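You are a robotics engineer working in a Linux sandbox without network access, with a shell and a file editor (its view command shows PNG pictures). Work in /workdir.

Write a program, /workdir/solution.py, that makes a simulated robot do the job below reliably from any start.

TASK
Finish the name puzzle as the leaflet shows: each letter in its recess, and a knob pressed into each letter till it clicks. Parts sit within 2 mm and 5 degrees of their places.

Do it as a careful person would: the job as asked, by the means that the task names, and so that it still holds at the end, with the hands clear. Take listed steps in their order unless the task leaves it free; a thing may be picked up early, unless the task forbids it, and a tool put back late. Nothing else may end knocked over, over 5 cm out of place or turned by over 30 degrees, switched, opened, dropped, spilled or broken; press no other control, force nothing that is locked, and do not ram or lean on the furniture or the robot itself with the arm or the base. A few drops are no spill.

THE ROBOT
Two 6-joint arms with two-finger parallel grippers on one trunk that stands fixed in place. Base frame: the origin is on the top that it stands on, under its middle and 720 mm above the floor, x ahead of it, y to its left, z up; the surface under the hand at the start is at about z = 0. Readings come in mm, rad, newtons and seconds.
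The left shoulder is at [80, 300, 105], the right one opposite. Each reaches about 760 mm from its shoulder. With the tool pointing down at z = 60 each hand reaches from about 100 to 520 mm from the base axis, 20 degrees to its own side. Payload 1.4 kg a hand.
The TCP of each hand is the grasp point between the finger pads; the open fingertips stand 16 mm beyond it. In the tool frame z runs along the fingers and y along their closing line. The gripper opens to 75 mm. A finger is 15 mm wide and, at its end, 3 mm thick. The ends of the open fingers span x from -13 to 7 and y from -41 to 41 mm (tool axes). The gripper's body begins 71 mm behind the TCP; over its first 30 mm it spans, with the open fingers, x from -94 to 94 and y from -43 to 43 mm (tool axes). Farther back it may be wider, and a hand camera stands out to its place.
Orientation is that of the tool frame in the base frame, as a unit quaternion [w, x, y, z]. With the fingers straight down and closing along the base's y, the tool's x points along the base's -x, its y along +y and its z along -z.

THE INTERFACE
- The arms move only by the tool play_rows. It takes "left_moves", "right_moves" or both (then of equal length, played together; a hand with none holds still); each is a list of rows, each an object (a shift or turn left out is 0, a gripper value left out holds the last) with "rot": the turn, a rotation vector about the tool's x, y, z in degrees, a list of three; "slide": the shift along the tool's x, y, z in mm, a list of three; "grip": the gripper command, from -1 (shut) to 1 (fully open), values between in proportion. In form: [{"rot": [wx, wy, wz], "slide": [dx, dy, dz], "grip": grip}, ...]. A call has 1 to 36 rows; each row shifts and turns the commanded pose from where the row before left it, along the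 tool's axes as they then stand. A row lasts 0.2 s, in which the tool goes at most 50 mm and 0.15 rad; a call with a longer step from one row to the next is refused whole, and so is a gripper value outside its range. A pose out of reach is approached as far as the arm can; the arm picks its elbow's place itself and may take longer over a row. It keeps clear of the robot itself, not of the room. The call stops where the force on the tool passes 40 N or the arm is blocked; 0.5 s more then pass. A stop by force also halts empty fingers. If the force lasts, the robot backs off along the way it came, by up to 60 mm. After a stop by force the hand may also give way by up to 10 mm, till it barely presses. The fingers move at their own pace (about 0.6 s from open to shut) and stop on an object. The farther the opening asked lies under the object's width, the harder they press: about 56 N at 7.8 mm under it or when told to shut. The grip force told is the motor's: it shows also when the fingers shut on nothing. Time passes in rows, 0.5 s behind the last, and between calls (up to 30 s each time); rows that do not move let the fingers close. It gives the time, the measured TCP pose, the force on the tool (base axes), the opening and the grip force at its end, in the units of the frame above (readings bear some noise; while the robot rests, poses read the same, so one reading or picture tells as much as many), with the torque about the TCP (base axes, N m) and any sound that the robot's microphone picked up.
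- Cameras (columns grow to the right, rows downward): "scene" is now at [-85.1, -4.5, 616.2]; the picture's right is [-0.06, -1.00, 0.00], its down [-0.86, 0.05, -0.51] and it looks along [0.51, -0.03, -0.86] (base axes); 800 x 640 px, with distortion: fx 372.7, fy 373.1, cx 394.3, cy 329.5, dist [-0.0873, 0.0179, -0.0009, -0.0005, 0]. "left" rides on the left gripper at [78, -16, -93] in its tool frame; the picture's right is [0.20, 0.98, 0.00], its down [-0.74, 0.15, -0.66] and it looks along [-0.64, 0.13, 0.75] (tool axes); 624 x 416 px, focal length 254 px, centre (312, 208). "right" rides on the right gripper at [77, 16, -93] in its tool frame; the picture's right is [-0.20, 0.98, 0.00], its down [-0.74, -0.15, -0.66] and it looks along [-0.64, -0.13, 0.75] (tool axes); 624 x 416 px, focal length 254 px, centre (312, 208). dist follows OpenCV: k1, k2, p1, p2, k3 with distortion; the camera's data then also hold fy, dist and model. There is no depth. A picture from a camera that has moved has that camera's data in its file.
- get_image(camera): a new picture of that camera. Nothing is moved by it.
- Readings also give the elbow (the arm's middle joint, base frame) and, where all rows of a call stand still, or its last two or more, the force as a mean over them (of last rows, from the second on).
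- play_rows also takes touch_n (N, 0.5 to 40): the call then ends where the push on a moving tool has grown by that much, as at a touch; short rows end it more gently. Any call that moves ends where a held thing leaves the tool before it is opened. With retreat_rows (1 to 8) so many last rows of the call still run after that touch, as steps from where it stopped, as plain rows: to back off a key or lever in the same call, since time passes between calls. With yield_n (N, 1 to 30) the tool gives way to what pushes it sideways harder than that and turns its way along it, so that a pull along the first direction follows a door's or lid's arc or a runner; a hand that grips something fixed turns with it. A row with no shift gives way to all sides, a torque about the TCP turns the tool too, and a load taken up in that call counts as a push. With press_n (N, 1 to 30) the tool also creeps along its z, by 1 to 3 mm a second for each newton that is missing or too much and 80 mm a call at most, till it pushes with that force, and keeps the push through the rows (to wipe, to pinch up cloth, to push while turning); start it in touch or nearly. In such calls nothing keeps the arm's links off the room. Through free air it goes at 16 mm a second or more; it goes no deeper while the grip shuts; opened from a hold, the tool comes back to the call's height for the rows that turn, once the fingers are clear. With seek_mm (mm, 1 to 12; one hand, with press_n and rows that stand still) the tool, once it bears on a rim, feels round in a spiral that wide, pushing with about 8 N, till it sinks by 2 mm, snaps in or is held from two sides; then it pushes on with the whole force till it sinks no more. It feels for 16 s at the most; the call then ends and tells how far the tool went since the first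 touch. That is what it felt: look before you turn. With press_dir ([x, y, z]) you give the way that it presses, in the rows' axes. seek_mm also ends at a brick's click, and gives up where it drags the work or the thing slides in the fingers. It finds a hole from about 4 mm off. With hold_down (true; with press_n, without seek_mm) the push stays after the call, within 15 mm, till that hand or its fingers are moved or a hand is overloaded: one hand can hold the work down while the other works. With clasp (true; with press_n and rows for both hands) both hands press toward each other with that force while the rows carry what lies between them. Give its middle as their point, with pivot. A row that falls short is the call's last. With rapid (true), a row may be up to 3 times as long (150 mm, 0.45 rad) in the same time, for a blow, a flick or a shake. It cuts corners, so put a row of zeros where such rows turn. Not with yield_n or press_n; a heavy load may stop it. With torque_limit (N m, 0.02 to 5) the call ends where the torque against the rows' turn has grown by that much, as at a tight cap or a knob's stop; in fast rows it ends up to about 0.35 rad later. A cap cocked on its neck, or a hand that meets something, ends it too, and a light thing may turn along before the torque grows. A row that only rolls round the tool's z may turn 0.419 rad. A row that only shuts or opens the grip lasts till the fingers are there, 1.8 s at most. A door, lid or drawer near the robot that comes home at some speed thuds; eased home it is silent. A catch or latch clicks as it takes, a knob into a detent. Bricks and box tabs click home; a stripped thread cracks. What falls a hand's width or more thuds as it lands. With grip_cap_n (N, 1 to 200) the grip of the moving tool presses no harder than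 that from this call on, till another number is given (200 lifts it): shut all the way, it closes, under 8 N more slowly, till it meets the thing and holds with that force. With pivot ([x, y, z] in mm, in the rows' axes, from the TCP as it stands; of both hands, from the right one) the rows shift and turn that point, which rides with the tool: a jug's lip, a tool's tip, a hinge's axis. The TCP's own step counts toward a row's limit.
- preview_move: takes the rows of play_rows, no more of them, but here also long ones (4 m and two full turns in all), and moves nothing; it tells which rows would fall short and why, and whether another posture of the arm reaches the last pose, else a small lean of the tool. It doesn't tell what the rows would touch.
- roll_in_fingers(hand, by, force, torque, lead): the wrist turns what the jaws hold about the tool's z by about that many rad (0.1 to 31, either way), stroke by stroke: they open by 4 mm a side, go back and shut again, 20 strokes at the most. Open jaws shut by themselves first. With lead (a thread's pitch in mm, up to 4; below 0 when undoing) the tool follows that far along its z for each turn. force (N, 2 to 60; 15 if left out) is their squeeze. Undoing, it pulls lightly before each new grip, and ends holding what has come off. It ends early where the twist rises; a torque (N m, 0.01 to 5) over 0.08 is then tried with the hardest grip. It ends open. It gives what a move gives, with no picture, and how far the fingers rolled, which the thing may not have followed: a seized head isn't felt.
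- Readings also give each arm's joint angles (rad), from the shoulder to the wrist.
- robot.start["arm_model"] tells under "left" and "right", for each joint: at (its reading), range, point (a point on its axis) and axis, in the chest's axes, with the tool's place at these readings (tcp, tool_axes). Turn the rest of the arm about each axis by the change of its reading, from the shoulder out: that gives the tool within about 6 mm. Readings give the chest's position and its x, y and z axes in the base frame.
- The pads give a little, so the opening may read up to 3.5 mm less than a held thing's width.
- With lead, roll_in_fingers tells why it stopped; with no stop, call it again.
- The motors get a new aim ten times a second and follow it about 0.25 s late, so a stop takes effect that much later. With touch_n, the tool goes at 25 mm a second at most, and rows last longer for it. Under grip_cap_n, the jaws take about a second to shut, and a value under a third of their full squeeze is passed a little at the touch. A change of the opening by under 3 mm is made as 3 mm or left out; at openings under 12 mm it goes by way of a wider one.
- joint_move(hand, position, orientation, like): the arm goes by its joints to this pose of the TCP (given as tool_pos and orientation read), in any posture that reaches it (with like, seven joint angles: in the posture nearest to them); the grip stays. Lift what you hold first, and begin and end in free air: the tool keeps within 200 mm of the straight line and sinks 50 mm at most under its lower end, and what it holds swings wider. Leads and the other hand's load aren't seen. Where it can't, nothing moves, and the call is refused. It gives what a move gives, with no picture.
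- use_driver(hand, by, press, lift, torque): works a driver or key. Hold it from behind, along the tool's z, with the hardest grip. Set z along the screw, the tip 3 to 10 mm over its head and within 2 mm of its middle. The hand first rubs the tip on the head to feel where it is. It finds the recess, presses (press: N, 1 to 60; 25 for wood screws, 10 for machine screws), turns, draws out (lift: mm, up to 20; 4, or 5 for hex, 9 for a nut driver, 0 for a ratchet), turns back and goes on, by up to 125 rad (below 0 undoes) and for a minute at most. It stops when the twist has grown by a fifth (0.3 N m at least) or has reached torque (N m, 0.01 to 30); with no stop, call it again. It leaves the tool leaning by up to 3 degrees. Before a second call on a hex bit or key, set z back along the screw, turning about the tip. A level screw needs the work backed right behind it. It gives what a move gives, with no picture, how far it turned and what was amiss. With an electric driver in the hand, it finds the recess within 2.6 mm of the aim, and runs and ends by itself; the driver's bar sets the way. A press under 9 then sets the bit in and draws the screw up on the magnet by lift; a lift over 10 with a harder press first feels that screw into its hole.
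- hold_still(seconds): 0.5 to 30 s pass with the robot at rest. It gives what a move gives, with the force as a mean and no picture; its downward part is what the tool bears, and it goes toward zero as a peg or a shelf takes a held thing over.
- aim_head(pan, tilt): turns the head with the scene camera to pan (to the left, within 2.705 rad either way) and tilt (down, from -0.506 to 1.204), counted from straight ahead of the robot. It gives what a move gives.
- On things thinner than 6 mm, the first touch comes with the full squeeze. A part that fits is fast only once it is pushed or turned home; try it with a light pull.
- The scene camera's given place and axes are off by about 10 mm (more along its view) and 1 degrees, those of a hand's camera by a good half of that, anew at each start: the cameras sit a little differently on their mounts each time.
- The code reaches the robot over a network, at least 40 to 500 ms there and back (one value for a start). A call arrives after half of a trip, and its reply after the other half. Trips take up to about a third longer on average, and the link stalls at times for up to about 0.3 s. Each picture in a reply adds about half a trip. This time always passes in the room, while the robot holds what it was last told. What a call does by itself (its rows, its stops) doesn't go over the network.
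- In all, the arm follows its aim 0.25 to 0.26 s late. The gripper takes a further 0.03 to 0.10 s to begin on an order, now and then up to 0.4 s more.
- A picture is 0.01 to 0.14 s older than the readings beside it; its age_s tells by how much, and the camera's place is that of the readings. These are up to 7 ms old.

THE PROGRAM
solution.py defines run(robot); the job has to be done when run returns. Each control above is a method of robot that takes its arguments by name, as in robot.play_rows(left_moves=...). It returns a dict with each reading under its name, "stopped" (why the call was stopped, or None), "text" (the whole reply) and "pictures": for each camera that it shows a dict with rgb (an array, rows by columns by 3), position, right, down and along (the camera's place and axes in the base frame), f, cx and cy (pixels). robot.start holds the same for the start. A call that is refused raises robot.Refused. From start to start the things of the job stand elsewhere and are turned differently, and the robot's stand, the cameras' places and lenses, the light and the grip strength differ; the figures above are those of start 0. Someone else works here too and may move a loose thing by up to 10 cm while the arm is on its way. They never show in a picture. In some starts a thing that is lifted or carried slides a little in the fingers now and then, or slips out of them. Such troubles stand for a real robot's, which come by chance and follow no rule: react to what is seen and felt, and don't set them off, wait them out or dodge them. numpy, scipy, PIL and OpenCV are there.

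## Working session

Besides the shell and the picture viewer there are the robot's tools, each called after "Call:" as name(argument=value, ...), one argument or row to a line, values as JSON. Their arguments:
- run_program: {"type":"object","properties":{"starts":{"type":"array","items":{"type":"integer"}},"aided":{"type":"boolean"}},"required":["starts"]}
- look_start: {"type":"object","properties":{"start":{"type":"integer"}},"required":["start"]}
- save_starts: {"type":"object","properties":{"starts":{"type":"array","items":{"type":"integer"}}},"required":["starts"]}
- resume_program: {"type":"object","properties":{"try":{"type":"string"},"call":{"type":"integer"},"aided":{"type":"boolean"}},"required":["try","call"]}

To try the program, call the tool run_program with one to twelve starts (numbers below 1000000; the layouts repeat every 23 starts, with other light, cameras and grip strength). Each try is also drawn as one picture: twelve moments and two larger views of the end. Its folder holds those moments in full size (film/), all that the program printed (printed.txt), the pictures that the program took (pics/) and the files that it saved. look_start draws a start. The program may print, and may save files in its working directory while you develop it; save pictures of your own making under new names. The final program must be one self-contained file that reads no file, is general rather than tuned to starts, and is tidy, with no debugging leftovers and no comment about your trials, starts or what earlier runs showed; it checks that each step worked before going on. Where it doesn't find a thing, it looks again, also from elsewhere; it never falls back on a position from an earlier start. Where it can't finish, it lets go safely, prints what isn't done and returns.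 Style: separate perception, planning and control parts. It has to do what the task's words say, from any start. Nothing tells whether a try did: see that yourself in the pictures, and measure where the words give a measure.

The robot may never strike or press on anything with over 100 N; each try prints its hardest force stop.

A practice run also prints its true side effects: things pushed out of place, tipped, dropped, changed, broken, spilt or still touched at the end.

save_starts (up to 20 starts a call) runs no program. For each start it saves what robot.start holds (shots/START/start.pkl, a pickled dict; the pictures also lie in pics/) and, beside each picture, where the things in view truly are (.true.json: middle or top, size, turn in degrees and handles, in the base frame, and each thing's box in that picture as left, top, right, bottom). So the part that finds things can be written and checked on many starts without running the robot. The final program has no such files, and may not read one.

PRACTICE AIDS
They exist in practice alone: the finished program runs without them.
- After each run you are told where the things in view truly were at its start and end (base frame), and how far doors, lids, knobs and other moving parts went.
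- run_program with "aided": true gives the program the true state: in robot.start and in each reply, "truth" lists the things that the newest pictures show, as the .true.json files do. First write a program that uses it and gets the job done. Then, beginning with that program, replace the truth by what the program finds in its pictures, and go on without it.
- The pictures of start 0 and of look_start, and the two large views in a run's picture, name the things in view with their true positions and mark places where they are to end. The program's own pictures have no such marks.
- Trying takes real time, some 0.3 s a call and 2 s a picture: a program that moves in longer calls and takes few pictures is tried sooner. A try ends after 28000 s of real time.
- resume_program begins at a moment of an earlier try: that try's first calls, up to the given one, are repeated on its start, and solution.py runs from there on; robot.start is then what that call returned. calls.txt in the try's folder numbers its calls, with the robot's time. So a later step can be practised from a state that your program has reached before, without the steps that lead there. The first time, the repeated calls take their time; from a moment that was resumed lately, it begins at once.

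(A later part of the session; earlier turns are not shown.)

```bash
cd /workdir && wc -l dev/src/* && cat dev/build.sh && cat dev/src/10_geometry.py dev/src/20_models.py
```

```text
   138 dev/src/10_geometry.py
   329 dev/src/20_models.py
   404 dev/src/30_perception.py
   137 dev/src/40_parts.py
   191 dev/src/45_knobs.py
   221 dev/src/50_planning.py
   291 dev/src/55_moves.py
   289 dev/src/70_control.py
   557 dev/src/80_job.py
    24 dev/src/95_dev.py
  2581 total
#!/bin/bash
# build.sh [extra file]   -> solution.py with dev hooks ;  build.sh final -> without
cd /workdir
if [ "$1" = final ]; then cat dev/src/[1-8]*.py | grep -v '#DEV$' > solution.py
else cat dev/src/*.py > dev/lib.py; cat dev/lib.py $1 > solution.py; fi
python -m py_compile solution.py && wc -l solution.py
"""Finish the name puzzle: each letter into its recess, then a knob into each letter.

Lengths are in mm and angles in rad.  A pose is a 4 x 4 matrix, in the robot's base frame
unless something else is said; most helpers also take stacks of poses.

The file has five parts: geometry and models, perception, planning, control, and the job.
"""
import copy
import itertools
from collections import Counter
from dataclasses import dataclass, replace

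import cv2
import numpy as np
from scipy.ndimage import map_coordinates
from scipy.optimize import least_squares
from scipy.spatial.transform import Rotation

# ======================================================================================
# Geometry
# ======================================================================================

X, Y, Z = np.eye(3)
DEG = np.pi / 180
invert = np.linalg.inv


def length(vectors):
    return np.linalg.norm(vectors, axis=-1)


def unit(vectors):
    return vectors / np.maximum(length(vectors), 1e-12)[..., None]


def shift(offset):
    """The pose that only shifts."""
    offset = np.asarray(offset, float)
    result = np.tile(np.eye(4), offset.shape[:-1] + (1, 1))
    result[..., :3, 3] = offset
    return result


def turn(axis, angle):
    """The pose that only turns about a unit axis."""
    cross = np.zeros((4, 4))
    cross[:3, :3] = np.cross(np.eye(3), axis)
    angle = np.asarray(angle, float)[..., None, None]
    return np.eye(4) + np.sin(angle) * cross + (1 - np.cos(angle)) * (cross @ cross)


def twist(vector):
    """The pose of a shift and a rotation vector."""
    vector = np.asarray(vector, float)
    return shift(vector[:3]) @ turn(unit(vector[3:]), length(vector[3:]))


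def untwist(pose):
    """The shift and the rotation vector of a pose."""
    return np.concatenate([pose[..., :3, 3], Rotation.from_matrix(pose[..., :3, :3]).as_rotvec()], axis=-1)


def carry(pose, points):
    """Points given in a pose's frame, in the frame around it."""
    points = np.asarray(points, float)
    if pose.ndim == 2:
        return points @ pose[:3, :3].T + pose[:3, 3]
    if points.ndim == 1:
        return pose[..., :3, :3] @ points + pose[..., :3, 3]
    return points @ np.swapaxes(pose[..., :3, :3], -1, -2) + pose[..., None, :3, 3]


def place(pose):
    return pose[..., :3, 3]


def heading(pose):
    return np.arctan2(pose[..., 1, 0], pose[..., 0, 0])


def raised(pose, height):
    return shift(height * Z) @ pose


def at_height(points, z):
    """Points of a plane, given a third coordinate."""
    points = np.asarray(points, float)
    return np.concatenate([points[..., :2], np.broadcast_to(z, points.shape[:-1])[..., None]], axis=-1)


def between(start, end, shares):
    """Poses on the straight way from one pose to another."""
    step = untwist(invert(start) @ end)
    return start @ shift(np.multiply.outer(shares, step[:3])) @ turn(unit(step[3:]), np.multiply(shares, length(step[3:])))


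def rectangle(left, right, near, far):
    return np.array([(left, near), (right, near), (right, far), (left, far)], float)


def circle(count):
    angles = np.arange(count) * 2 * np.pi / count
    return np.stack([np.cos(angles), np.sin(angles)], axis=1)


def sides(polygon):
    """Directions, outward normals and lengths of an anticlockwise polygon's sides."""
    steps = np.roll(polygon, -1, axis=0) - polygon
    along = unit(steps)
    return along, along[:, ::-1] * [1, -1], length(steps)


def grown(polygon, margin):
    normals = sides(polygon)[1]
    before = np.roll(normals, 1, axis=0)
    return polygon + margin * (normals + before) / (1 + (normals * before).sum(1))[:, None]


def along_sides(polygon, spacing, from_corner):
    """Points along a polygon, off its corners, with their sides' directions and normals."""
    rows = []
    for corner, along, normal, size in zip(polygon, *sides(polygon)):
        count = max(1, int((size - 2 * from_corner) / spacing) + 1)
        for distance in size / 2 + spacing * (np.arange(count) - (count - 1) / 2):
            rows.append((corner + distance * along, along, normal))
    return np.moveaxis(np.array(rows), 1, 0)


def hull(points):
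    return cv2.convexHull(np.asarray(points, np.float32))[:, 0]


def depth_in(polygon, points):
    """How far points lie inside a polygon; below zero outside."""
    outline = polygon.astype(np.float32)
    return np.array([cv2.pointPolygonTest(outline, (float(p[0]), float(p[1])), True) for p in points])


# ======================================================================================
# Models: the robot
# ======================================================================================

HANDS = ("left", "right")
SIDE = {"left": 1.0, "right": -1.0}
FINGERS_DOWN = np.diag([-1.0, 1.0, -1.0, 1.0])
FULL_OPENING = 75.0
FINGER_END = 16.0

# Joints: yaw, shoulder, elbow, wrist pitch, wrist side, roll.  The elbow is never let come near straight.
JOINT_LOW = np.array([-2.5, -1.536, 0.6, -1.536, -1.536, -2.059])
JOINT_HIGH = np.array([2.5, 2.059, 3.054, 1.536, 1.536, 2.059])
SHOULDER = np.array([20.0, 0.0, 105.0])
UPPER_ARM = 264.0
FOREARM = np.array([245.0, 0.0, 60.0])
FOOT_PLATE = rectangle(-36, 36, -100, 100)
FOOT_BOX = np.array([38.0, 108.0, 59.0])  # how far the robot keeps its hands from an arm's foot
WRIST_LINK = 74.0
WRIST_TO_TCP = np.array([44.0, 0.0, 166.3])

# A finger in the tool frame, with y counted outward from its pad.
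FINGER_OUTER_EDGE = np.array([(7.26, 2.56, 16.12), (7.32, 7.42, -11.38), (7.65, 25.4, -55.44)])
FINGER_PAD_EDGE = np.array([(6.54, 0.1, 16.03), (-4.75, -0.09, 15.59), (-53.73, 1.53, -41.0)])
FINGER_BALLS = np.array(
    [(x, 1.3, 14.7, 1.3) for x in (5.6, 1.0, -3.8)]
    + [(x, y, z, y) for xs, y, z in (((5, -2, -8), 1.9, 10), ((4.5, -4, -12), 2.5, 4), ((4, -7, -18), 3.3, -4),
                                     ((3, -11, -26), 4.5, -14), ((0, -18, -36), 7.5, -28), ((-3, -30, -58), 11, -44),
                                     ((-5, -45, -84), 13, -60)) for x in xs])


def arm_foot(hand):
    return np.array([60.0, 300.0 * SIDE[hand], 0.0])


def link_poses(hand, joints):
    """Poses of the upper arm, the forearm, the wrist and the tool."""
    yaw, shoulder, elbow, pitch, side, roll = np.moveaxis(joints, -1, 0)
    upper = shift(arm_foot(hand)) @ turn(Z, yaw) @ shift(SHOULDER) @ turn(Y, shoulder)
    fore = upper @ shift(UPPER_ARM * Z) @ turn(Y, elbow - np.pi / 2)
    wrist = fore @ shift(FOREARM) @ turn(Y, pitch - np.pi / 2) @ shift(-WRIST_LINK * Z)
    return upper, fore, wrist, wrist @ turn(X, side) @ turn(Z, roll) @ FINGERS_DOWN @ shift(WRIST_TO_TCP)


def tool_pose(hand, joints):
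    return link_poses(hand, joints)[3]


def solve_joints(hand, tool):
    """Joint angles for a tool pose, whatever the joints' ranges; NaN beyond the arm's length."""
    x, y, z = np.moveaxis(carry(tool, -WRIST_TO_TCP) - arm_foot(hand), -1, 0)
    yaw = np.arctan2(y, x)
    rest = turn(Z, -yaw) @ tool @ FINGERS_DOWN
    side = -np.arcsin(np.clip(rest[..., 1, 2], -1, 1))
    lean = np.arctan2(rest[..., 0, 2], rest[..., 2, 2])
    roll = np.arctan2(rest[..., 1, 0], rest[..., 1, 1])
    out = np.hypot(x, y) - SHOULDER[0] + WRIST_LINK * np.sin(lean)
    up = z - SHOULDER[2] + WRIST_LINK * np.cos(lean)
    span = np.hypot(out, up)
    cosine = (UPPER_ARM ** 2 + span ** 2 - length(FOREARM) ** 2) / (2 * UPPER_ARM * span)
    shoulder = np.arctan2(out, up) - np.arccos(np.where(np.abs(cosine) < 1, cosine, np.nan))
    slope = np.arctan2(FOREARM[2], FOREARM[0]) - np.arctan2(up - UPPER_ARM * np.cos(shoulder),
                                                            out - UPPER_ARM * np.sin(shoulder))
    return np.stack([yaw, shoulder, slope - shoulder + np.pi / 2, lean - slope + np.pi / 2, side, roll], axis=-1)


def joint_room(joints):
    """The least angle left to the end of a joint's range."""
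    return np.nan_to_num(np.minimum(joints - JOINT_LOW, JOINT_HIGH - joints).min(axis=-1), nan=-1.0)


def gravity_moments(joints):
    """The moments in N m with which the arm's own weight turns its joints."""
    _, shoulder, elbow, pitch, side, _ = np.moveaxis(joints, -1, 0)
    lean = shoulder + elbow + pitch - np.pi
    at_wrist = -1.35 * np.sin(lean)
    at_elbow = 5.4 * np.sin(shoulder + elbow - 0.275) + at_wrist
    return np.stack([0 * side, 8.8 * np.sin(shoulder) + at_elbow, at_elbow, at_wrist,
                     -0.48 * np.sin(side) * np.cos(lean), 0 * side], axis=-1)


class Chain:
    """An arm's true kinematics, with the errors of its joint readings.

    Its terms are each joint's offset, gain, play and give under the arm's weight, and the offsets of its foot and its tool.
    """
    MIDDLE = np.array([0.0, 0.2, 1.8, 1.1, 0.0, 0.0])
    USUAL = np.array([np.zeros(6), np.zeros(6), (-2.9, -0.7, -0.5, -0.6, -0.4, -0.9), (0, 0.75, 1.15, 4.6, 0, 0),
                      (2000, 0, -2300, 0, -13.3, 0), (-1000, 0, -1400, 0, -1.7, 0)]) * 1e-3
    SPREAD = np.array([np.full(6, 30), np.full(6, 3), np.full(6, 0.6), (0, 0.2, 0.3, 1.5, 1.5, 0),
                       (7000, 7000, 1000, 6, 6, 1), (600, 600, 700, 3, 3, 3)]) * 1e-3
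    WRIST_SLACK = np.array([0, 0, 0, 2.0, 4.4, 0]) * 1e-3

    def __init__(self, hand):
        self.hand = hand
        self.berth = 0.0  # extra room for the hand to keep from its own arm
        self.set_terms(self.USUAL)

    def set_terms(self, terms):
        self.offset, self.gain, self.play, self.give = terms[:4]
        self.foot = shift(arm_foot(self.hand)) @ twist(terms[4]) @ shift(-arm_foot(self.hand))
        self.tool_offset = twist(terms[5])

    def error(self, readings, trend):
        """What to add to joint readings; trend is the way that each joint last moved."""
        moments = gravity_moments(readings + self.offset)
        return (self.offset + self.gain * (readings - self.MIDDLE) + self.play * trend
                + self.give * (moments - gravity_moments(self.MIDDLE)) + self.WRIST_SLACK * np.tanh(moments / 0.15))

    def links(self, joints):
        upper, fore, wrist, tool = link_poses(self.hand, joints)
        return [self.foot @ link for link in (upper, fore, wrist, tool @ self.tool_offset)]

    def tool(self, joints):
        return self.foot @ tool_pose(self.hand, joints) @ self.tool_offset

    def jacobian(self, joints, point):
        """How a point of the tool moves with each joint, one row for each."""
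        places = carry(self.tool(joints + np.vstack([np.zeros(6), 1e-5 * np.eye(6)])), point)
        return (places[1:] - places[0]) / 1e-5

    def joints_for(self, tool):
        return solve_joints(self.hand, invert(self.foot) @ tool @ invert(self.tool_offset))

    def own_room(self, joints, opening):
        """The hand's room from its own arm's foot, shoulder and upper arm, which the robot guards by its readings."""
        upper, _, _, tool = link_poses(self.hand, joints - self.offset)
        balls = np.vstack([body_balls(self.hand), finger_balls(opening)])
        to_foot = length(np.maximum(np.abs(carry(tool, balls[:, :3]) - arm_foot(self.hand)) - FOOT_BOX, 0))
        limb = carry(invert(upper) @ tool, balls[:, :3])
        to_limb = length(limb - np.clip(limb[..., 2:], 0, UPPER_ARM) * Z) - 30
        return (np.minimum(np.minimum(to_foot, to_limb), length(limb + 4 * Z) - 50) - balls[:, 3]).min(axis=-1) - 3 - self.berth


def finger_points(points, side, opening):
    """Points of the finger on one side, in the tool frame."""
    return points[:, :3] * [1, side, 1] + side * opening / 2 * Y


def finger_balls(opening):
    """Balls (x, y, z, radius) that cover both fingers, in the tool frame."""
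    return np.vstack([np.c_[finger_points(FINGER_BALLS, side, opening), FINGER_BALLS[:, 3]] for side in (-1, 1)])


def body_balls(hand):
    """Balls that cover the gripper's body and its camera, in the tool frame."""
    side = SIDE[hand]
    return np.array([(x, y, -79, 11) for x in (0, -44, -84) for y in (-35, 0, 35)]
                    + [(-44, 0, z, 32) for z in (-105, -135, -166)]
                    + [(-78, 0, -100, 16), (84, -16 * side, -102, 24), (45, -8 * side, -112, 9), (15, 0, -116, 9)], float)


NO_LOAD = np.zeros((0, 4))
WRIST_BALLS = np.array([(0, 0, WRIST_LINK, 42), (52, 0, 0, 42), (62, 0, 15, 40)], float)
FOREARM_BALLS = np.array([(0, 0, 0, 55), (80, 0, 30, 45), (165, 0, 45, 42)], float)

# ======================================================================================
# Models: the puzzle and its work place
# ======================================================================================

# A letter's frame lies in the middle of its underside, x along the name and y up the letter.
NAME = "HAZEL"
OUTLINES = {name: np.array(points, float) for name, points in {
    "H": [(-23, -28), (-8, -28), (-8, -7.6), (8, -7.6), (8, -28), (23, -28), (23, 28), (8, 28), (8, 7.6), (-8, 7.6),
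          (-8, 28), (-23, 28)],
    "A": [(-26, -28), (-10.6, -28), (-7.4, -17.6), (7.4, -17.6), (10.6, -28), (26, -28), (9, 28), (-9, 28)],
    "Z": [(-22, -28), (22, -28), (22, -14), (-2, -14), (22, 14.8), (22, 28), (-22, 28), (-22, 14), (2, 14), (-22, -14.8)],
    "E": [(-21, -28), (21, -28), (21, -14.8), (-6, -14.8), (-6, -6.6), (15, -6.6), (15, 6.6), (-6, 6.6), (-6, 14.8),
          (21, 14.8), (21, 28), (-21, 28)],
    "L": [(-20, -28), (20, -28), (20, -12.8), (-4, -12.8), (-4, 28), (-20, 28)]}.items()}
HOLES = {"H": (0.0, 0.0), "A": (0.0, 15.1), "Z": (0.0, 0.0), "E": (-11.0, 0.0), "L": (-12.0, -8.4)}
LETTER_THICKNESS = 15.0
LETTER_BEVEL = 0.9
HOLE_RADIUS = 2.8
# Range of hue; and how rich the wood or the board can be in that hue, at the least and at the most.
COLOURS = {"H": (332, 369, 0.07, 0.2), "A": (12, 42, 0.25, 0.5), "Z": (42, 66, 0.25, 0.5),
           "E": (85, 165, 0.06, 0.1), "L": (203, 240, 0.07, 0.2)}
# Weights of red, green and blue whose sum falls off from a letter to wood, board and shade alike.
TINTS = {"H": (1, -1, 0), "A": (1, -0.7, -0.3), "Z": (0.3, 0.7, -1), "E": (-0.8, 1, -0.2), "L": (-1, 0, 1)}

# The base's frame lies in the middle of its top, with its axes like those of a seated letter.
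RECESS_PLACES = {"H": -128.0, "A": -61.0, "Z": 5.0, "E": 69.0, "L": 131.0}
RECESS_DEPTH = 4.25
RECESS_RIM = 0.95
RECESS_CHAMFER = 0.55
SHADE_DEPTH = 1.3  # a wall's dark band shows this much below the wall itself
BASE_TOP = 18.0
BASE_OUTLINE = rectangle(-175, 175, -46, 46)
BOARD_TOP = 6.0
BOARD_OUTLINE = rectangle(-420, 420, -140, 100)
STOP_TOP = 12.0
STOPS_OUTLINE = rectangle(-181, 181, -52, 52)
STAND_TOP = 16.0
STAND_PLACES = np.array([(-375, -50), (-375, -5), (-375, 40), (375, -25), (375, 20)], float)
STAND_OUTLINE = rectangle(-9, 9, -9, 9)
# A higher table, the shelf, overhangs the board; the leaflet leans back on it.
SHELF_FRONT, SHELF_UNDERSIDE, SHELF_TOP = 105.0, 104.0, 140.0
LEAFLET_LEAN = 36 * DEG

# A knob's frame lies in the middle of its head, with z toward the peg.  Profile: (z, radius).
KNOB_PROFILE = np.array([(-6.45, 3.9), (-5.6, 5.5), (-4.4, 6.3), (-3.3, 6.55), (2.6, 6.55), (4.2, 5.95), (6.0, 4.35),
                         (7.3, 4.05), (9.5, 4.45), (13.65, 5.35), (13.65, 2.85), (20.5, 2.8), (21.5, 2.2)])
HEAD_RADIUS = 6.5
KNOB_MIDDLE = 7.0 * Z
KNOB_SHOULDER = 13.65
KNOB_TIP = 21.5
KNOB_DROOP = 7 * DEG
PEG_LENGTH = KNOB_TIP - KNOB_SHOULDER


def seat_pose(base, name):
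    """The pose of a letter that lies in its recess."""
    return base @ shift([RECESS_PLACES[name], 0, -RECESS_DEPTH])


def lying_knob(head, direction, droop=KNOB_DROOP):
    """The pose of a knob whose peg points in a direction of the table and droops."""
    return shift(head) @ turn(Z, direction) @ turn(Y, np.pi / 2 + np.asarray(droop))


def standing_knob(mouth):
    """The pose of a knob that stands in a hole, from the pose of the hole's mouth."""
    return mouth @ FINGERS_DOWN @ shift(-KNOB_SHOULDER * Z)


def swing_of(held):
    """How far a held knob's peg points from the tool's z toward its x."""
    return np.arctan2(held[..., 0, 2], held[..., 2, 2])


@dataclass(eq=False)
class Knob:
    """A knob, and how clearly it was last seen."""
    pose: np.ndarray
    clarity: float = 1.0
    name = "knob"
    foot = KNOB_TIP * Z
    shell = np.vstack([at_height(circle(12) * radius, z) for z, radius in KNOB_PROFILE])
    balls = np.array([(0, 0, 0, 6.5), (0, 0, 10.5, 5), (0, 0, 18.5, 3)], float)

    @property
    def middle(self):
        return carry(self.pose, KNOB_MIDDLE)

    def solids(self):
        """Outlines on the table, each with the heights of its bottom and its top."""
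        shell = carry(self.pose, self.shell)
        return [(hull(shell[:, :2]), shell[:, 2].min(), shell[:, 2].max())]


@dataclass(eq=False)
class Letter:
    """A letter; it has no pose while its place is unknown."""
    name: str
    pose: np.ndarray = None
    clarity: float = 0.0
    seated: bool = False
    has_knob: bool = False
    clicked: bool = False
    foot = np.zeros(3)

    @property
    def middle(self):
        return carry(self.pose, LETTER_THICKNESS / 2 * Z)

    @property
    def mouth(self):
        return self.pose @ shift([*HOLES[self.name], LETTER_THICKNESS])

    @property
    def shell(self):
        return np.vstack([at_height(OUTLINES[self.name], z) for z in (0, LETTER_THICKNESS)])

    @property
    def balls(self):
        points = along_sides(grown(OUTLINES[self.name], -2), 10, 0)[0]
        return np.c_[at_height(points, 2.0), np.full(len(points), 2.0)]

    def solids(self):
        shell = carry(self.pose, self.shell)
        own = [(face[:, :2], shell[:, 2].min(), shell[:, 2].max()) for face in np.split(shell, 2)]
        return own + (Knob(standing_knob(self.mouth)).solids() if self.has_knob else [])


class Workplace:
    """What is known of the table: the base, the letters, the loose knobs, and other things that lie about."""

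    def __init__(self, base):
        self.base = base
        self.letters = {name: Letter(name) for name in NAME}
        self.knobs = []
        self.clutter = []

    @property
    def parts(self):
        return [letter for letter in self.letters.values() if letter.pose is not None] + self.knobs

    @property
    def stands(self):
        """The mouths of the holes in the stands that are meant for the knobs."""
        return self.base @ shift(at_height(STAND_PLACES, STAND_TOP - BASE_TOP))

    def forget(self, part):
        if part in self.knobs:
            self.knobs.remove(part)
        elif isinstance(part, Letter):
            part.pose, part.clarity, part.seated = None, 0.0, False

    def is_all_known(self):
        letters = self.letters.values()
        knobs = sum(letter.has_knob for letter in letters) + sum(knob.clarity > 0.5 for knob in self.knobs)
        return all(letter.pose is not None for letter in letters) and knobs >= len(NAME)

    def on_table(self, outline):
        """An outline of the base's frame in the table's coordinates."""
        return carry(self.base, at_height(outline, 0))[..., :2]

    def floor(self, points, margin=0.0):
        """The height of what lies under points: the table, the board, a stop or the base."""
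        local = carry(invert(self.base), at_height(points, BASE_TOP))[..., :2]
        levels = ((BOARD_OUTLINE, BOARD_TOP), (STOPS_OUTLINE, STOP_TOP), (BASE_OUTLINE, BASE_TOP))
        return np.max([top * np.all((local > outline[0] - margin) & (local < outline[2] + margin), axis=-1)
                       for outline, top in levels], axis=0)

    def in_work_area(self, points):
        local = carry(invert(self.base), points)
        return (np.abs(local[..., 0]) < 600) & (local[..., 1] > -290) & (local[..., 1] < 190)
```

```bash
cd /workdir && cat dev/src/30_perception.py
```

```text
# ======================================================================================
# Perception: pictures, and fitting a model's edges to them
# ======================================================================================


def blurred(image, sigma):
    return cv2.GaussianBlur(image, (0, 0), sigma)


def fill(image, polygon, value=1):
    """Paint a polygon whose corners need not be whole pixels."""
    cv2.fillPoly(image, [np.round(np.clip(polygon, -9999, 9999) * 16).astype(np.int32)], value, shift=4)


def lookup(image, pixels):
    """The picture's values between its pixels."""
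    if image.ndim == 3:
        return np.stack([lookup(image[..., channel], pixels) for channel in range(image.shape[2])], axis=-1)
    return map_coordinates(image, [pixels[..., 1], pixels[..., 0]], order=1, mode="nearest")


def stated_pose(picture):
    """The camera's pose as its picture states it."""
    pose = shift(picture["position"])
    pose[:3, :3] = Rotation.from_matrix(np.c_[picture["right"], picture["down"], picture["along"]]).as_matrix()
    return pose


class Lens:
    """Turns points of a camera's frame into pixels, and knows which pixels are hidden."""

    def __init__(self, picture):
        self.focal = np.array([picture["f"], picture.get("fy", picture["f"])])
        self.centre = np.array([picture["cx"], picture["cy"]], float)
        self.distortion = np.array(picture.get("dist", np.zeros(5)), float)
        self.hidden = np.zeros(picture["rgb"].shape[:2], np.uint8)

    def project(self, points):
        x, y = np.moveaxis(points[..., :2] / np.maximum(points[..., 2:], 1.0), -1, 0)
        if self.distortion.any():
            k1, k2, p1, p2, k3 = self.distortion
            square = np.minimum(x * x + y * y, 2.5)
            gain = 1 + square * (k1 + square * (k2 + square * k3))
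            x, y = (x * gain + 2 * p1 * x * y + p2 * (square + 2 * x * x),
                    y * gain + 2 * p2 * x * y + p1 * (square + 2 * y * y))
        return np.stack([x, y], axis=-1) * self.focal + self.centre

    def shows(self, pixels, border=4):
        size = np.array(self.hidden.shape[::-1])
        whole = np.clip(np.round(pixels), 0, size - 1).astype(int)
        inside = np.all((pixels >= border) & (pixels < size - border), axis=-1)
        return inside & (self.hidden[whole[..., 1], whole[..., 0]] == 0)

    def hide(self, outlines, margin=3):
        """Mark what lies within some outlines in the picture, or near them."""
        covered = np.zeros_like(self.hidden)
        for outline in outlines:
            fill(covered, outline)
        self.hidden |= cv2.dilate(covered, cv2.getStructuringElement(cv2.MORPH_ELLIPSE, (2 * margin + 1,) * 2))

    def hide_hand(self, mount, opening, margin=3):
        """Mark what the fingers and the gripper's body cover."""
        outer, pad = FINGER_OUTER_EDGE, FINGER_PAD_EDGE
        root = np.array([(7.6, 28, -62), (7.6, 2, -62), (-80, 2, -62)])
        pieces = [finger_points(np.vstack(piece), side, opening) for side in (-1, 1)
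                  for piece in ((outer[:2], pad), (outer[1:], pad[2:], [(7, 0.8, -11)], root))]
        pieces.append(np.array([(x, y, z) for x in (7.6, -80) for y in (-60, 60) for z in (-61, -90)]))
        self.hidden[:] = 0
        self.hide([hull(self.project(carry(invert(mount), piece))) for piece in pieces], margin)


class View(Lens):
    """A picture with the pose of its camera."""

    def __init__(self, picture, pose):
        super().__init__(picture)
        self.rgb = picture["rgb"].astype(np.float32)
        self.smooth = blurred(self.rgb, 0.7)
        self.move_to(pose)

    def move_to(self, pose):
        self.pose, self.eye = pose, place(pose)

    def without(self, parts):
        """The same view with some parts marked as hidden."""
        view = copy.copy(self)
        view.hidden = self.hidden.copy()
        for part in parts:
            view.hide_part(part)
        return view

    def pixels(self, points):
        return self.project(carry(invert(self.pose), points))

    def sees(self, points):
        return self.shows(self.pixels(points))

    def hide_solid(self, points):
        """Mark what a convex thing covers."""
        local = carry(invert(self.pose), points)
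        if local[:, 2].min() > 10:
            self.hide([hull(self.project(local))])

    def hide_part(self, part):
        if isinstance(part, Knob):
            self.hide_solid(carry(part.pose, part.shell))
        elif carry(invert(self.pose) @ part.pose, part.shell)[:, 2].min() > 10:
            layers = [at_height(OUTLINES[part.name], z) for z in np.linspace(0, LETTER_THICKNESS, 8)]
            self.hide(self.pixels(carry(part.pose, layers)))

    def hide_knobs(self, workplace):
        """Mark the knobs that stand in letters."""
        for letter in workplace.letters.values():
            if letter.has_knob and letter.pose is not None:
                self.hide_part(Knob(standing_knob(letter.mouth)))

    def hide_things(self, workplace, base_too=True):
        """Mark what is no loose knob: letters, stands, the arms' feet, clutter and, unless told not to, the base."""
        self.hide_knobs(workplace)
        for letter in workplace.letters.values():
            if letter.pose is not None and not letter.seated:
                self.hide_solid(carry(letter.pose, letter.shell))
            elif letter.pose is not None and base_too:
                self.hide_part(letter)
        outlines = [workplace.on_table(stand + STAND_OUTLINE) for stand in STAND_PLACES]
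        outlines += [arm_foot(hand)[:2] + FOOT_PLATE for hand in HANDS] + workplace.clutter
        if base_too:
            outlines += [workplace.on_table(rectangle(u, u + 45, -48, 48)) for u in np.linspace(-177, 132, 8)]
        for outline in outlines:
            self.hide_solid(np.vstack([at_height(outline, BOARD_TOP), at_height(outline, STAND_TOP)]))

    def scale(self, point):
        """Pixels for each mm at a point."""
        return self.focal[0] / max(carry(invert(self.pose), point)[2], 1.0)

    def on_plane(self, pixels, z):
        """Where the rays of pixels meet a level plane; for a lens without distortion."""
        rays = at_height((pixels - self.centre) / self.focal, 1.0) @ self.pose[:3, :3].T
        return self.eye + rays * ((z - self.eye[2]) / np.minimum(rays[..., 2], -1e-6))[..., None]

    def flattened(self, image, frame, half_size, cell=1.0):
        """An image redrawn in the xy plane of a frame, and where it is to be seen."""
        xs, ys = (np.arange(-half, half + cell / 2, cell) for half in half_size)
        pixels = self.pixels(carry(frame, at_height(np.dstack(np.meshgrid(xs, ys)), 0))).astype(np.float32)
        return cv2.remap(image, pixels, None, cv2.INTER_LINEAR, borderMode=cv2.BORDER_REPLICATE), self.shows(pixels)

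    def colour(self, name, hue_slack=0.0):
        """How much richer in a letter's hue each pixel is than the background; glare and shade change that little."""
        low, high, least, most = COLOURS[name]
        hue, saturation, value = cv2.split(cv2.cvtColor(self.smooth / 255, cv2.COLOR_RGB2HSV))
        off_hue = np.abs((hue - (low + high) / 2 + 180) % 360 - 180) - (high - low) / 2
        richness = saturation * np.sqrt(value)
        background = richness[(off_hue < 12) & (richness < most) & (value > 0.3)]
        level = max(np.percentile(background, 70) if background.size > 3000 else 0, least)
        return np.clip(0.5 + (hue_slack - off_hue) / 6, 0, 1) * np.clip((richness - level - 0.03) / (0.6 * level + 0.12), 0, 1)

    def edge_normals(self, pose, points, along, outward):
        """Pixels of edge points, and the edges' normals there on their outward side."""
        pixels = self.pixels(carry(pose, points))
        normals = unit(self.pixels(carry(pose, points + 0.1 * along)) - pixels)[:, ::-1] * [1, -1]
        towards = self.pixels(carry(pose, points + 0.1 * outward)) - pixels
        return pixels, normals * np.sign((normals * towards).sum(1))[:, None]


def slopes(image, pixels, normals, reach):
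    """The image's slope across edges, at steps of half a pixel within a reach of them."""
    steps = np.arange(-reach, reach + 0.1, 0.5)
    line = pixels[:, None] + steps[:, None] * normals[:, None]
    sideways = (normals[:, ::-1] * [1, -1])[:, None] * 0.8
    return np.gradient(sum(lookup(image, line + k * sideways) for k in (-1, 0, 1)) / 3, 0.5, axis=1)


def strongest(response):
    """Offsets and heights of the peaks in rows of responses that were taken by slopes()."""
    rows = np.arange(len(response))
    best = np.clip(response.argmax(1), 1, response.shape[1] - 2)
    before, peak, after = (response[rows, best + k] for k in (-1, 0, 1))
    fraction = np.clip(0.5 * (before - after) / np.minimum(before - 2 * peak + after, -1e-9), -1, 1)
    return (best + fraction - (response.shape[1] - 1) / 2) / 2, peak


@dataclass
class Edges:
    """Model points, and how far along its normal the picture's edge lies from each."""
    points: np.ndarray
    normals: np.ndarray
    offsets: np.ndarray
    found: np.ndarray
    on_outline: np.ndarray

    def picked(self, frame, stride=1):
        """Every so many of the points, in a frame around their own."""
        return [column[::stride] for column in (carry(frame, self.points), self.normals, self.offsets, self.found, self.on_outline)]


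@dataclass
class Fit:
    """A fitted pose; support is the share of the edge points in sight that agree with it."""
    pose: np.ndarray
    information: np.ndarray
    support: float
    count: int


def trust(shifts, turns):
    """The information matrix of a pose that is known within so many mm and rad."""
    return np.diag(1 / np.r_[np.broadcast_to(shifts, 3), np.broadcast_to(turns, 3)] ** 2)


def trust_moved(information, relative):
    """A frame's information matrix, for a frame that stands at a pose relative to it."""
    rotation, adjoint = relative[:3, :3], np.zeros((6, 6))
    adjoint[:3, :3] = adjoint[3:, 3:] = rotation
    adjoint[:3, 3:] = np.cross(np.eye(3), place(relative)) @ rotation
    return adjoint.T @ information @ adjoint


def fit_pose(view, pose, measure, reaches, prior, expected=None):
    """Move a pose until the model's edges lie on the picture's, searching ever closer.

    measure(pose, reach) gives the Edges.  The prior holds the pose near the expected one.
    Blur makes outlines look wider or narrower; that is fitted along with the pose.
    """
    expected = pose if expected is None else expected
    weights_of_prior = np.zeros((7, 7))
    weights_of_prior[:6, :6], weights_of_prior[6, 6] = prior, 1 / 0.3 ** 2
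    for reach in reaches:
        edges = measure(pose, reach)
        if edges.found.sum() < 8:
            return Fit(pose, np.zeros((6, 6)), 0.0, 0)
        pixels = view.pixels(carry(pose, edges.points))
        moved = [view.pixels(carry(pose @ twist(step), edges.points)) for step in 1e-4 * np.eye(6)]
        jacobian = np.c_[((np.array(moved) - pixels) * edges.normals).sum(2).T / 1e-4, edges.on_outline]
        drift = np.r_[untwist(invert(expected) @ pose), 0]
        errors, noise = edges.offsets, max(0.7, reach / 3)
        for _ in range(5):
            weights = edges.found / (1 + (errors / max(0.4, reach / 4)) ** 2) / noise ** 2
            information = jacobian.T @ (jacobian * weights[:, None])
            step = np.linalg.solve(information + weights_of_prior,
                                   jacobian.T @ (weights * edges.offsets) - weights_of_prior @ drift)
            errors = edges.offsets - jacobian @ step
        pose = pose @ twist(step[:6])
    agree = edges.found & (np.abs(errors) < 0.8)
    return Fit(pose, information[:6, :6], agree.mean(), int(agree.sum()))


# ======================================================================================
# Perception: the fingers and the base, and the calibration that they give
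# ======================================================================================


def finger_edges(opening):
    """Points on the open fingers' outlines, with the edges' directions and outward sides."""
    outer, pad = FINGER_OUTER_EDGE, FINGER_PAD_EDGE
    end = (outer[0] + pad[0]) / 2
    pieces = [(outer[0], outer[1], np.linspace(0.08, 0.92, 10), Y), (outer[1], outer[2], np.linspace(0.08, 0.85, 10), Y),
              (pad[1], pad[2], np.linspace(0.05, 0.6, 10), -Y), (pad[0], pad[1], (0.35, 0.65), -Y),
              (end - Y / 2, end + Y / 2, (0.3, 0.5, 0.7), Z)]
    rows = np.array([(a + share * (b - a), unit(b - a), outward) for a, b, shares, outward in pieces for share in shares])
    return [np.vstack([finger_points(rows[:, k], side, opening * (k == 0)) for side in (-1, 1)]) for k in range(3)]


def find_mount(pictures, stated_mount, opening):
    """The camera's pose on the tool, from the outlines of the open fingers."""
    view = View(pictures[0], np.eye(4))
    brightness = np.mean([blurred(picture["rgb"].max(2).astype(np.float32), 0.8) for picture in pictures], axis=0)
    soft = np.log(blurred(brightness, 1.5) + 15)
    gradient = np.dstack(np.gradient(soft)[::-1])
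    points, along, outward = finger_edges(opening)
    tool = invert(stated_mount)
    normals = view.edge_normals(tool, points, along, outward)[1]
    across = np.arange(-16, 17, 1.5)
    trials = shift(list(itertools.product(across, across, np.arange(-24, 25, 4)))) @ tool
    scores = np.clip((lookup(gradient, view.project(carry(trials, points))) * normals).sum(2), -0.12, 0.12).sum(1)

    def measure(pose, reach):
        pixels, normals = view.edge_normals(pose, points, along, outward)
        offsets, peaks = strongest(slopes(brightness, pixels, normals, reach))
        return Edges(points, normals, offsets, peaks > 3, np.zeros(len(points)))
    fit = fit_pose(view, trials[scores.argmax()], measure, (5, 3, 2, 2), trust(20, 0.008))
    return invert(fit.pose) if fit.support > 0.6 else None


def find_base_roughly(view):
    """The base in a wide view: a bright strip with the darker board all round it."""
    brightness = np.log(view.smooth[..., 0] + 20)
    template = np.full((70, 200), -1.0, np.float32)
    template[12:58, 12:188] = 1
    template -= template.mean()
    best = (0.45, None)
    for angle in np.arange(-24, 25, 3) * DEG:
        frame = shift([280, 0, BASE_TOP]) @ turn(Z, angle - np.pi / 2)
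        flat, seen = view.flattened(brightness, frame, (700, 200), 2.0)
        flat[~seen] = np.median(flat[seen])
        _, score, _, corner = cv2.minMaxLoc(cv2.matchTemplate(flat, template, cv2.TM_CCOEFF_NORMED))
        if score > best[0]:
            best = (score, frame @ shift([2 * corner[0] + 199 - 700, 2 * corner[1] + 69 - 200, 0]))
    return best[1]


def recess_walls(names, eye):
    """Tops, feet and directions of the recesses' walls that an eye sees, in the base's frame."""
    rows = []
    for name in names:
        rim = grown(OUTLINES[name], RECESS_RIM) + [RECESS_PLACES[name], 0]
        points, along, normals = along_sides(rim, 2.0, 3.0)
        feet = at_height(points - RECESS_CHAMFER * normals, -RECESS_DEPTH)
        facing = ((eye[:2] - points) * normals).sum(1) < -0.05 * eye[2]
        free = depth_in(rim, feet + (eye - feet) * RECESS_DEPTH / (eye[2] + RECESS_DEPTH)) > 0.9
        rows.append(np.stack([at_height(points, -SHADE_DEPTH), feet - SHADE_DEPTH * Z, at_height(along, 0)])[:, facing & free])
    return np.concatenate(rows, axis=1)


def recess_edges(view, names, base, reach):
    """Look for the dark walls of empty recesses."""
    tops, feet, along = recess_walls(names, carry(invert(base), view.eye))
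    shown = view.sees(carry(base, tops)) & view.sees(carry(base, feet))
    tops, feet, along = tops[shown], feet[shown], along[shown]
    middles = (tops + feet) / 2
    pixels, normals = view.edge_normals(base, middles, along, feet - tops)
    half = np.maximum(((view.pixels(carry(base, feet)) - pixels) * normals).sum(1), 1)[:, None] * normals
    blue = view.smooth[..., 2]
    offsets, peaks = strongest(slopes(blue, pixels + half, normals, reach) - slopes(blue, pixels - half, normals, reach))
    return Edges(middles, normals, offsets, peaks > 10, np.zeros(len(middles)))


def rim_edges(view, names, base, reach):
    """Look for the rims of the base and of empty recesses, where the light wood ends."""
    eye = carry(invert(base), view.eye)
    outer = along_sides(grown(BASE_OUTLINE, -0.4), 3.0, 12.0)
    inner = [along_sides(grown(OUTLINES[name], RECESS_RIM + 0.1) + [RECESS_PLACES[name], 0], 2.0, 3.0) * [[[1]], [[1]], [[-1]]]
             for name in names]
    points, along, outward = at_height(np.concatenate([outer, *inner], axis=1), 0)
    steepness = ((eye - points) * outward).sum(1) / eye[2]
    on_board = (np.arange(len(points)) < outer.shape[1]) & (steepness < 0.05)  # there the board shows right behind the rim
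    points = points - SHADE_DEPTH * Z + 0.5 * outward * on_board[:, None]
    keep = view.sees(carry(base, points)) & (length(points - eye) < 260) & (steepness > -0.9) & ~(on_board & (steepness > -0.1))
    pixels, normals = view.edge_normals(base, points[keep], along[keep], outward[keep])
    tints = np.where(on_board[keep, None, None], [1, 0, -1], [0.5, 0.5, 0])
    offsets, peaks = strongest(-(slopes(view.smooth, pixels, normals, reach) * tints).sum(2))
    return Edges(points[keep], normals, offsets, peaks > 4, np.ones(keep.sum()))


def fit_empty_base(view, base, reaches, prior, expected=None):
    return fit_pose(view, base, lambda pose, reach: recess_edges(view, NAME, pose, reach), reaches, prior, expected)


def find_base(view, guess):
    """The empty base in a hand camera's view, from a guess that may be some centimetres off."""
    flat, seen = view.flattened(np.log(view.rgb[..., 2] + 20), guess, (240, 110))
    lines = blurred(np.minimum(cv2.morphologyEx(flat, cv2.MORPH_BLACKHAT, np.ones((9, 9))), 0.8) * seen, 2).astype(np.float32)
    tops, feet, _ = recess_walls(NAME, carry(invert(guess), view.eye))
    best = (-1.0, guess)
    for angle, size in itertools.product(np.arange(-9, 9.1, 1.5) * DEG, (0.92, 0.96, 1.0, 1.04, 1.08)):
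        cells = np.round(carry(turn(Z, angle), (tops + feet) / 2)[:, :2] * size + [180, 60]).astype(int)
        template = np.zeros((121, 361), np.float32)
        template[np.clip(cells[:, 1], 0, 120), np.clip(cells[:, 0], 0, 360)] = 1
        _, score, _, corner = cv2.minMaxLoc(cv2.matchTemplate(lines, template, cv2.TM_CCORR))
        if score > best[0]:
            pose = guess @ shift([corner[0] - 60, corner[1] - 50, 0]) @ turn(Z, angle)
            pose[:3, 3] = view.eye + (place(pose) - view.eye) / size
            best = (score, pose)
    return fit_empty_base(view, best[1], (12, 8, 5, 3, 2, 2), trust(60, 0.2))


def scene_correction(view, base, rough_base):
    """What to apply to the scene camera's stated pose, so that it sees the base where it is."""
    prior = trust_moved(trust(10, 0.02), invert(view.pose) @ base)
    fit = fit_empty_base(view, rough_base, (4, 3, 2, 2), prior, base)
    return base @ invert(fit.pose if fit.support > 0.6 else rough_base)


class Calibration:
    """Fits both arms' chains, together with the base's pose, to sightings of the base."""
    SPREAD = np.r_[Chain.SPREAD.ravel(), Chain.SPREAD.ravel(), 15.0, 15.0, 0.04]

    def __init__(self, chains, rough_base):
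        self.chains = chains
        self.base = self.rough_base = rough_base
        self.scaled = np.zeros(len(self.SPREAD))
        self.sightings = {chain: [] for chain in chains}

    def add(self, chain, readings, trend, tool_on_base, information):
        """Note where a tool stood in the base's frame at these joint readings."""
        covariance = 2 * invert(information + trust(100, 1)) + invert(trust(0.45, 0.0018))
        self.sightings[chain].append((readings, trend, tool_on_base, np.linalg.cholesky(invert(covariance)).T))

    def residuals(self, scaled):
        *terms, x, y, angle = scaled * self.SPREAD
        self.base = self.rough_base @ shift([x, y, 0]) @ turn(Z, angle)
        errors = [scaled]
        for chain, own in zip(self.chains, np.reshape(terms, (2, -1, 6))):
            chain.set_terms(Chain.USUAL + own)
            if self.sightings[chain]:
                readings, trends, tools, weights = map(np.array, zip(*self.sightings[chain]))
                model = chain.tool(readings + chain.error(readings, trends))
                errors.append((weights @ untwist(invert(self.base @ tools) @ model)[..., None]).ravel())
        return np.concatenate(errors)

    def solve(self):
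        self.scaled = least_squares(self.residuals, self.scaled, loss="soft_l1", f_scale=2.5, ftol=1e-4).x
        self.residuals(self.scaled)
```

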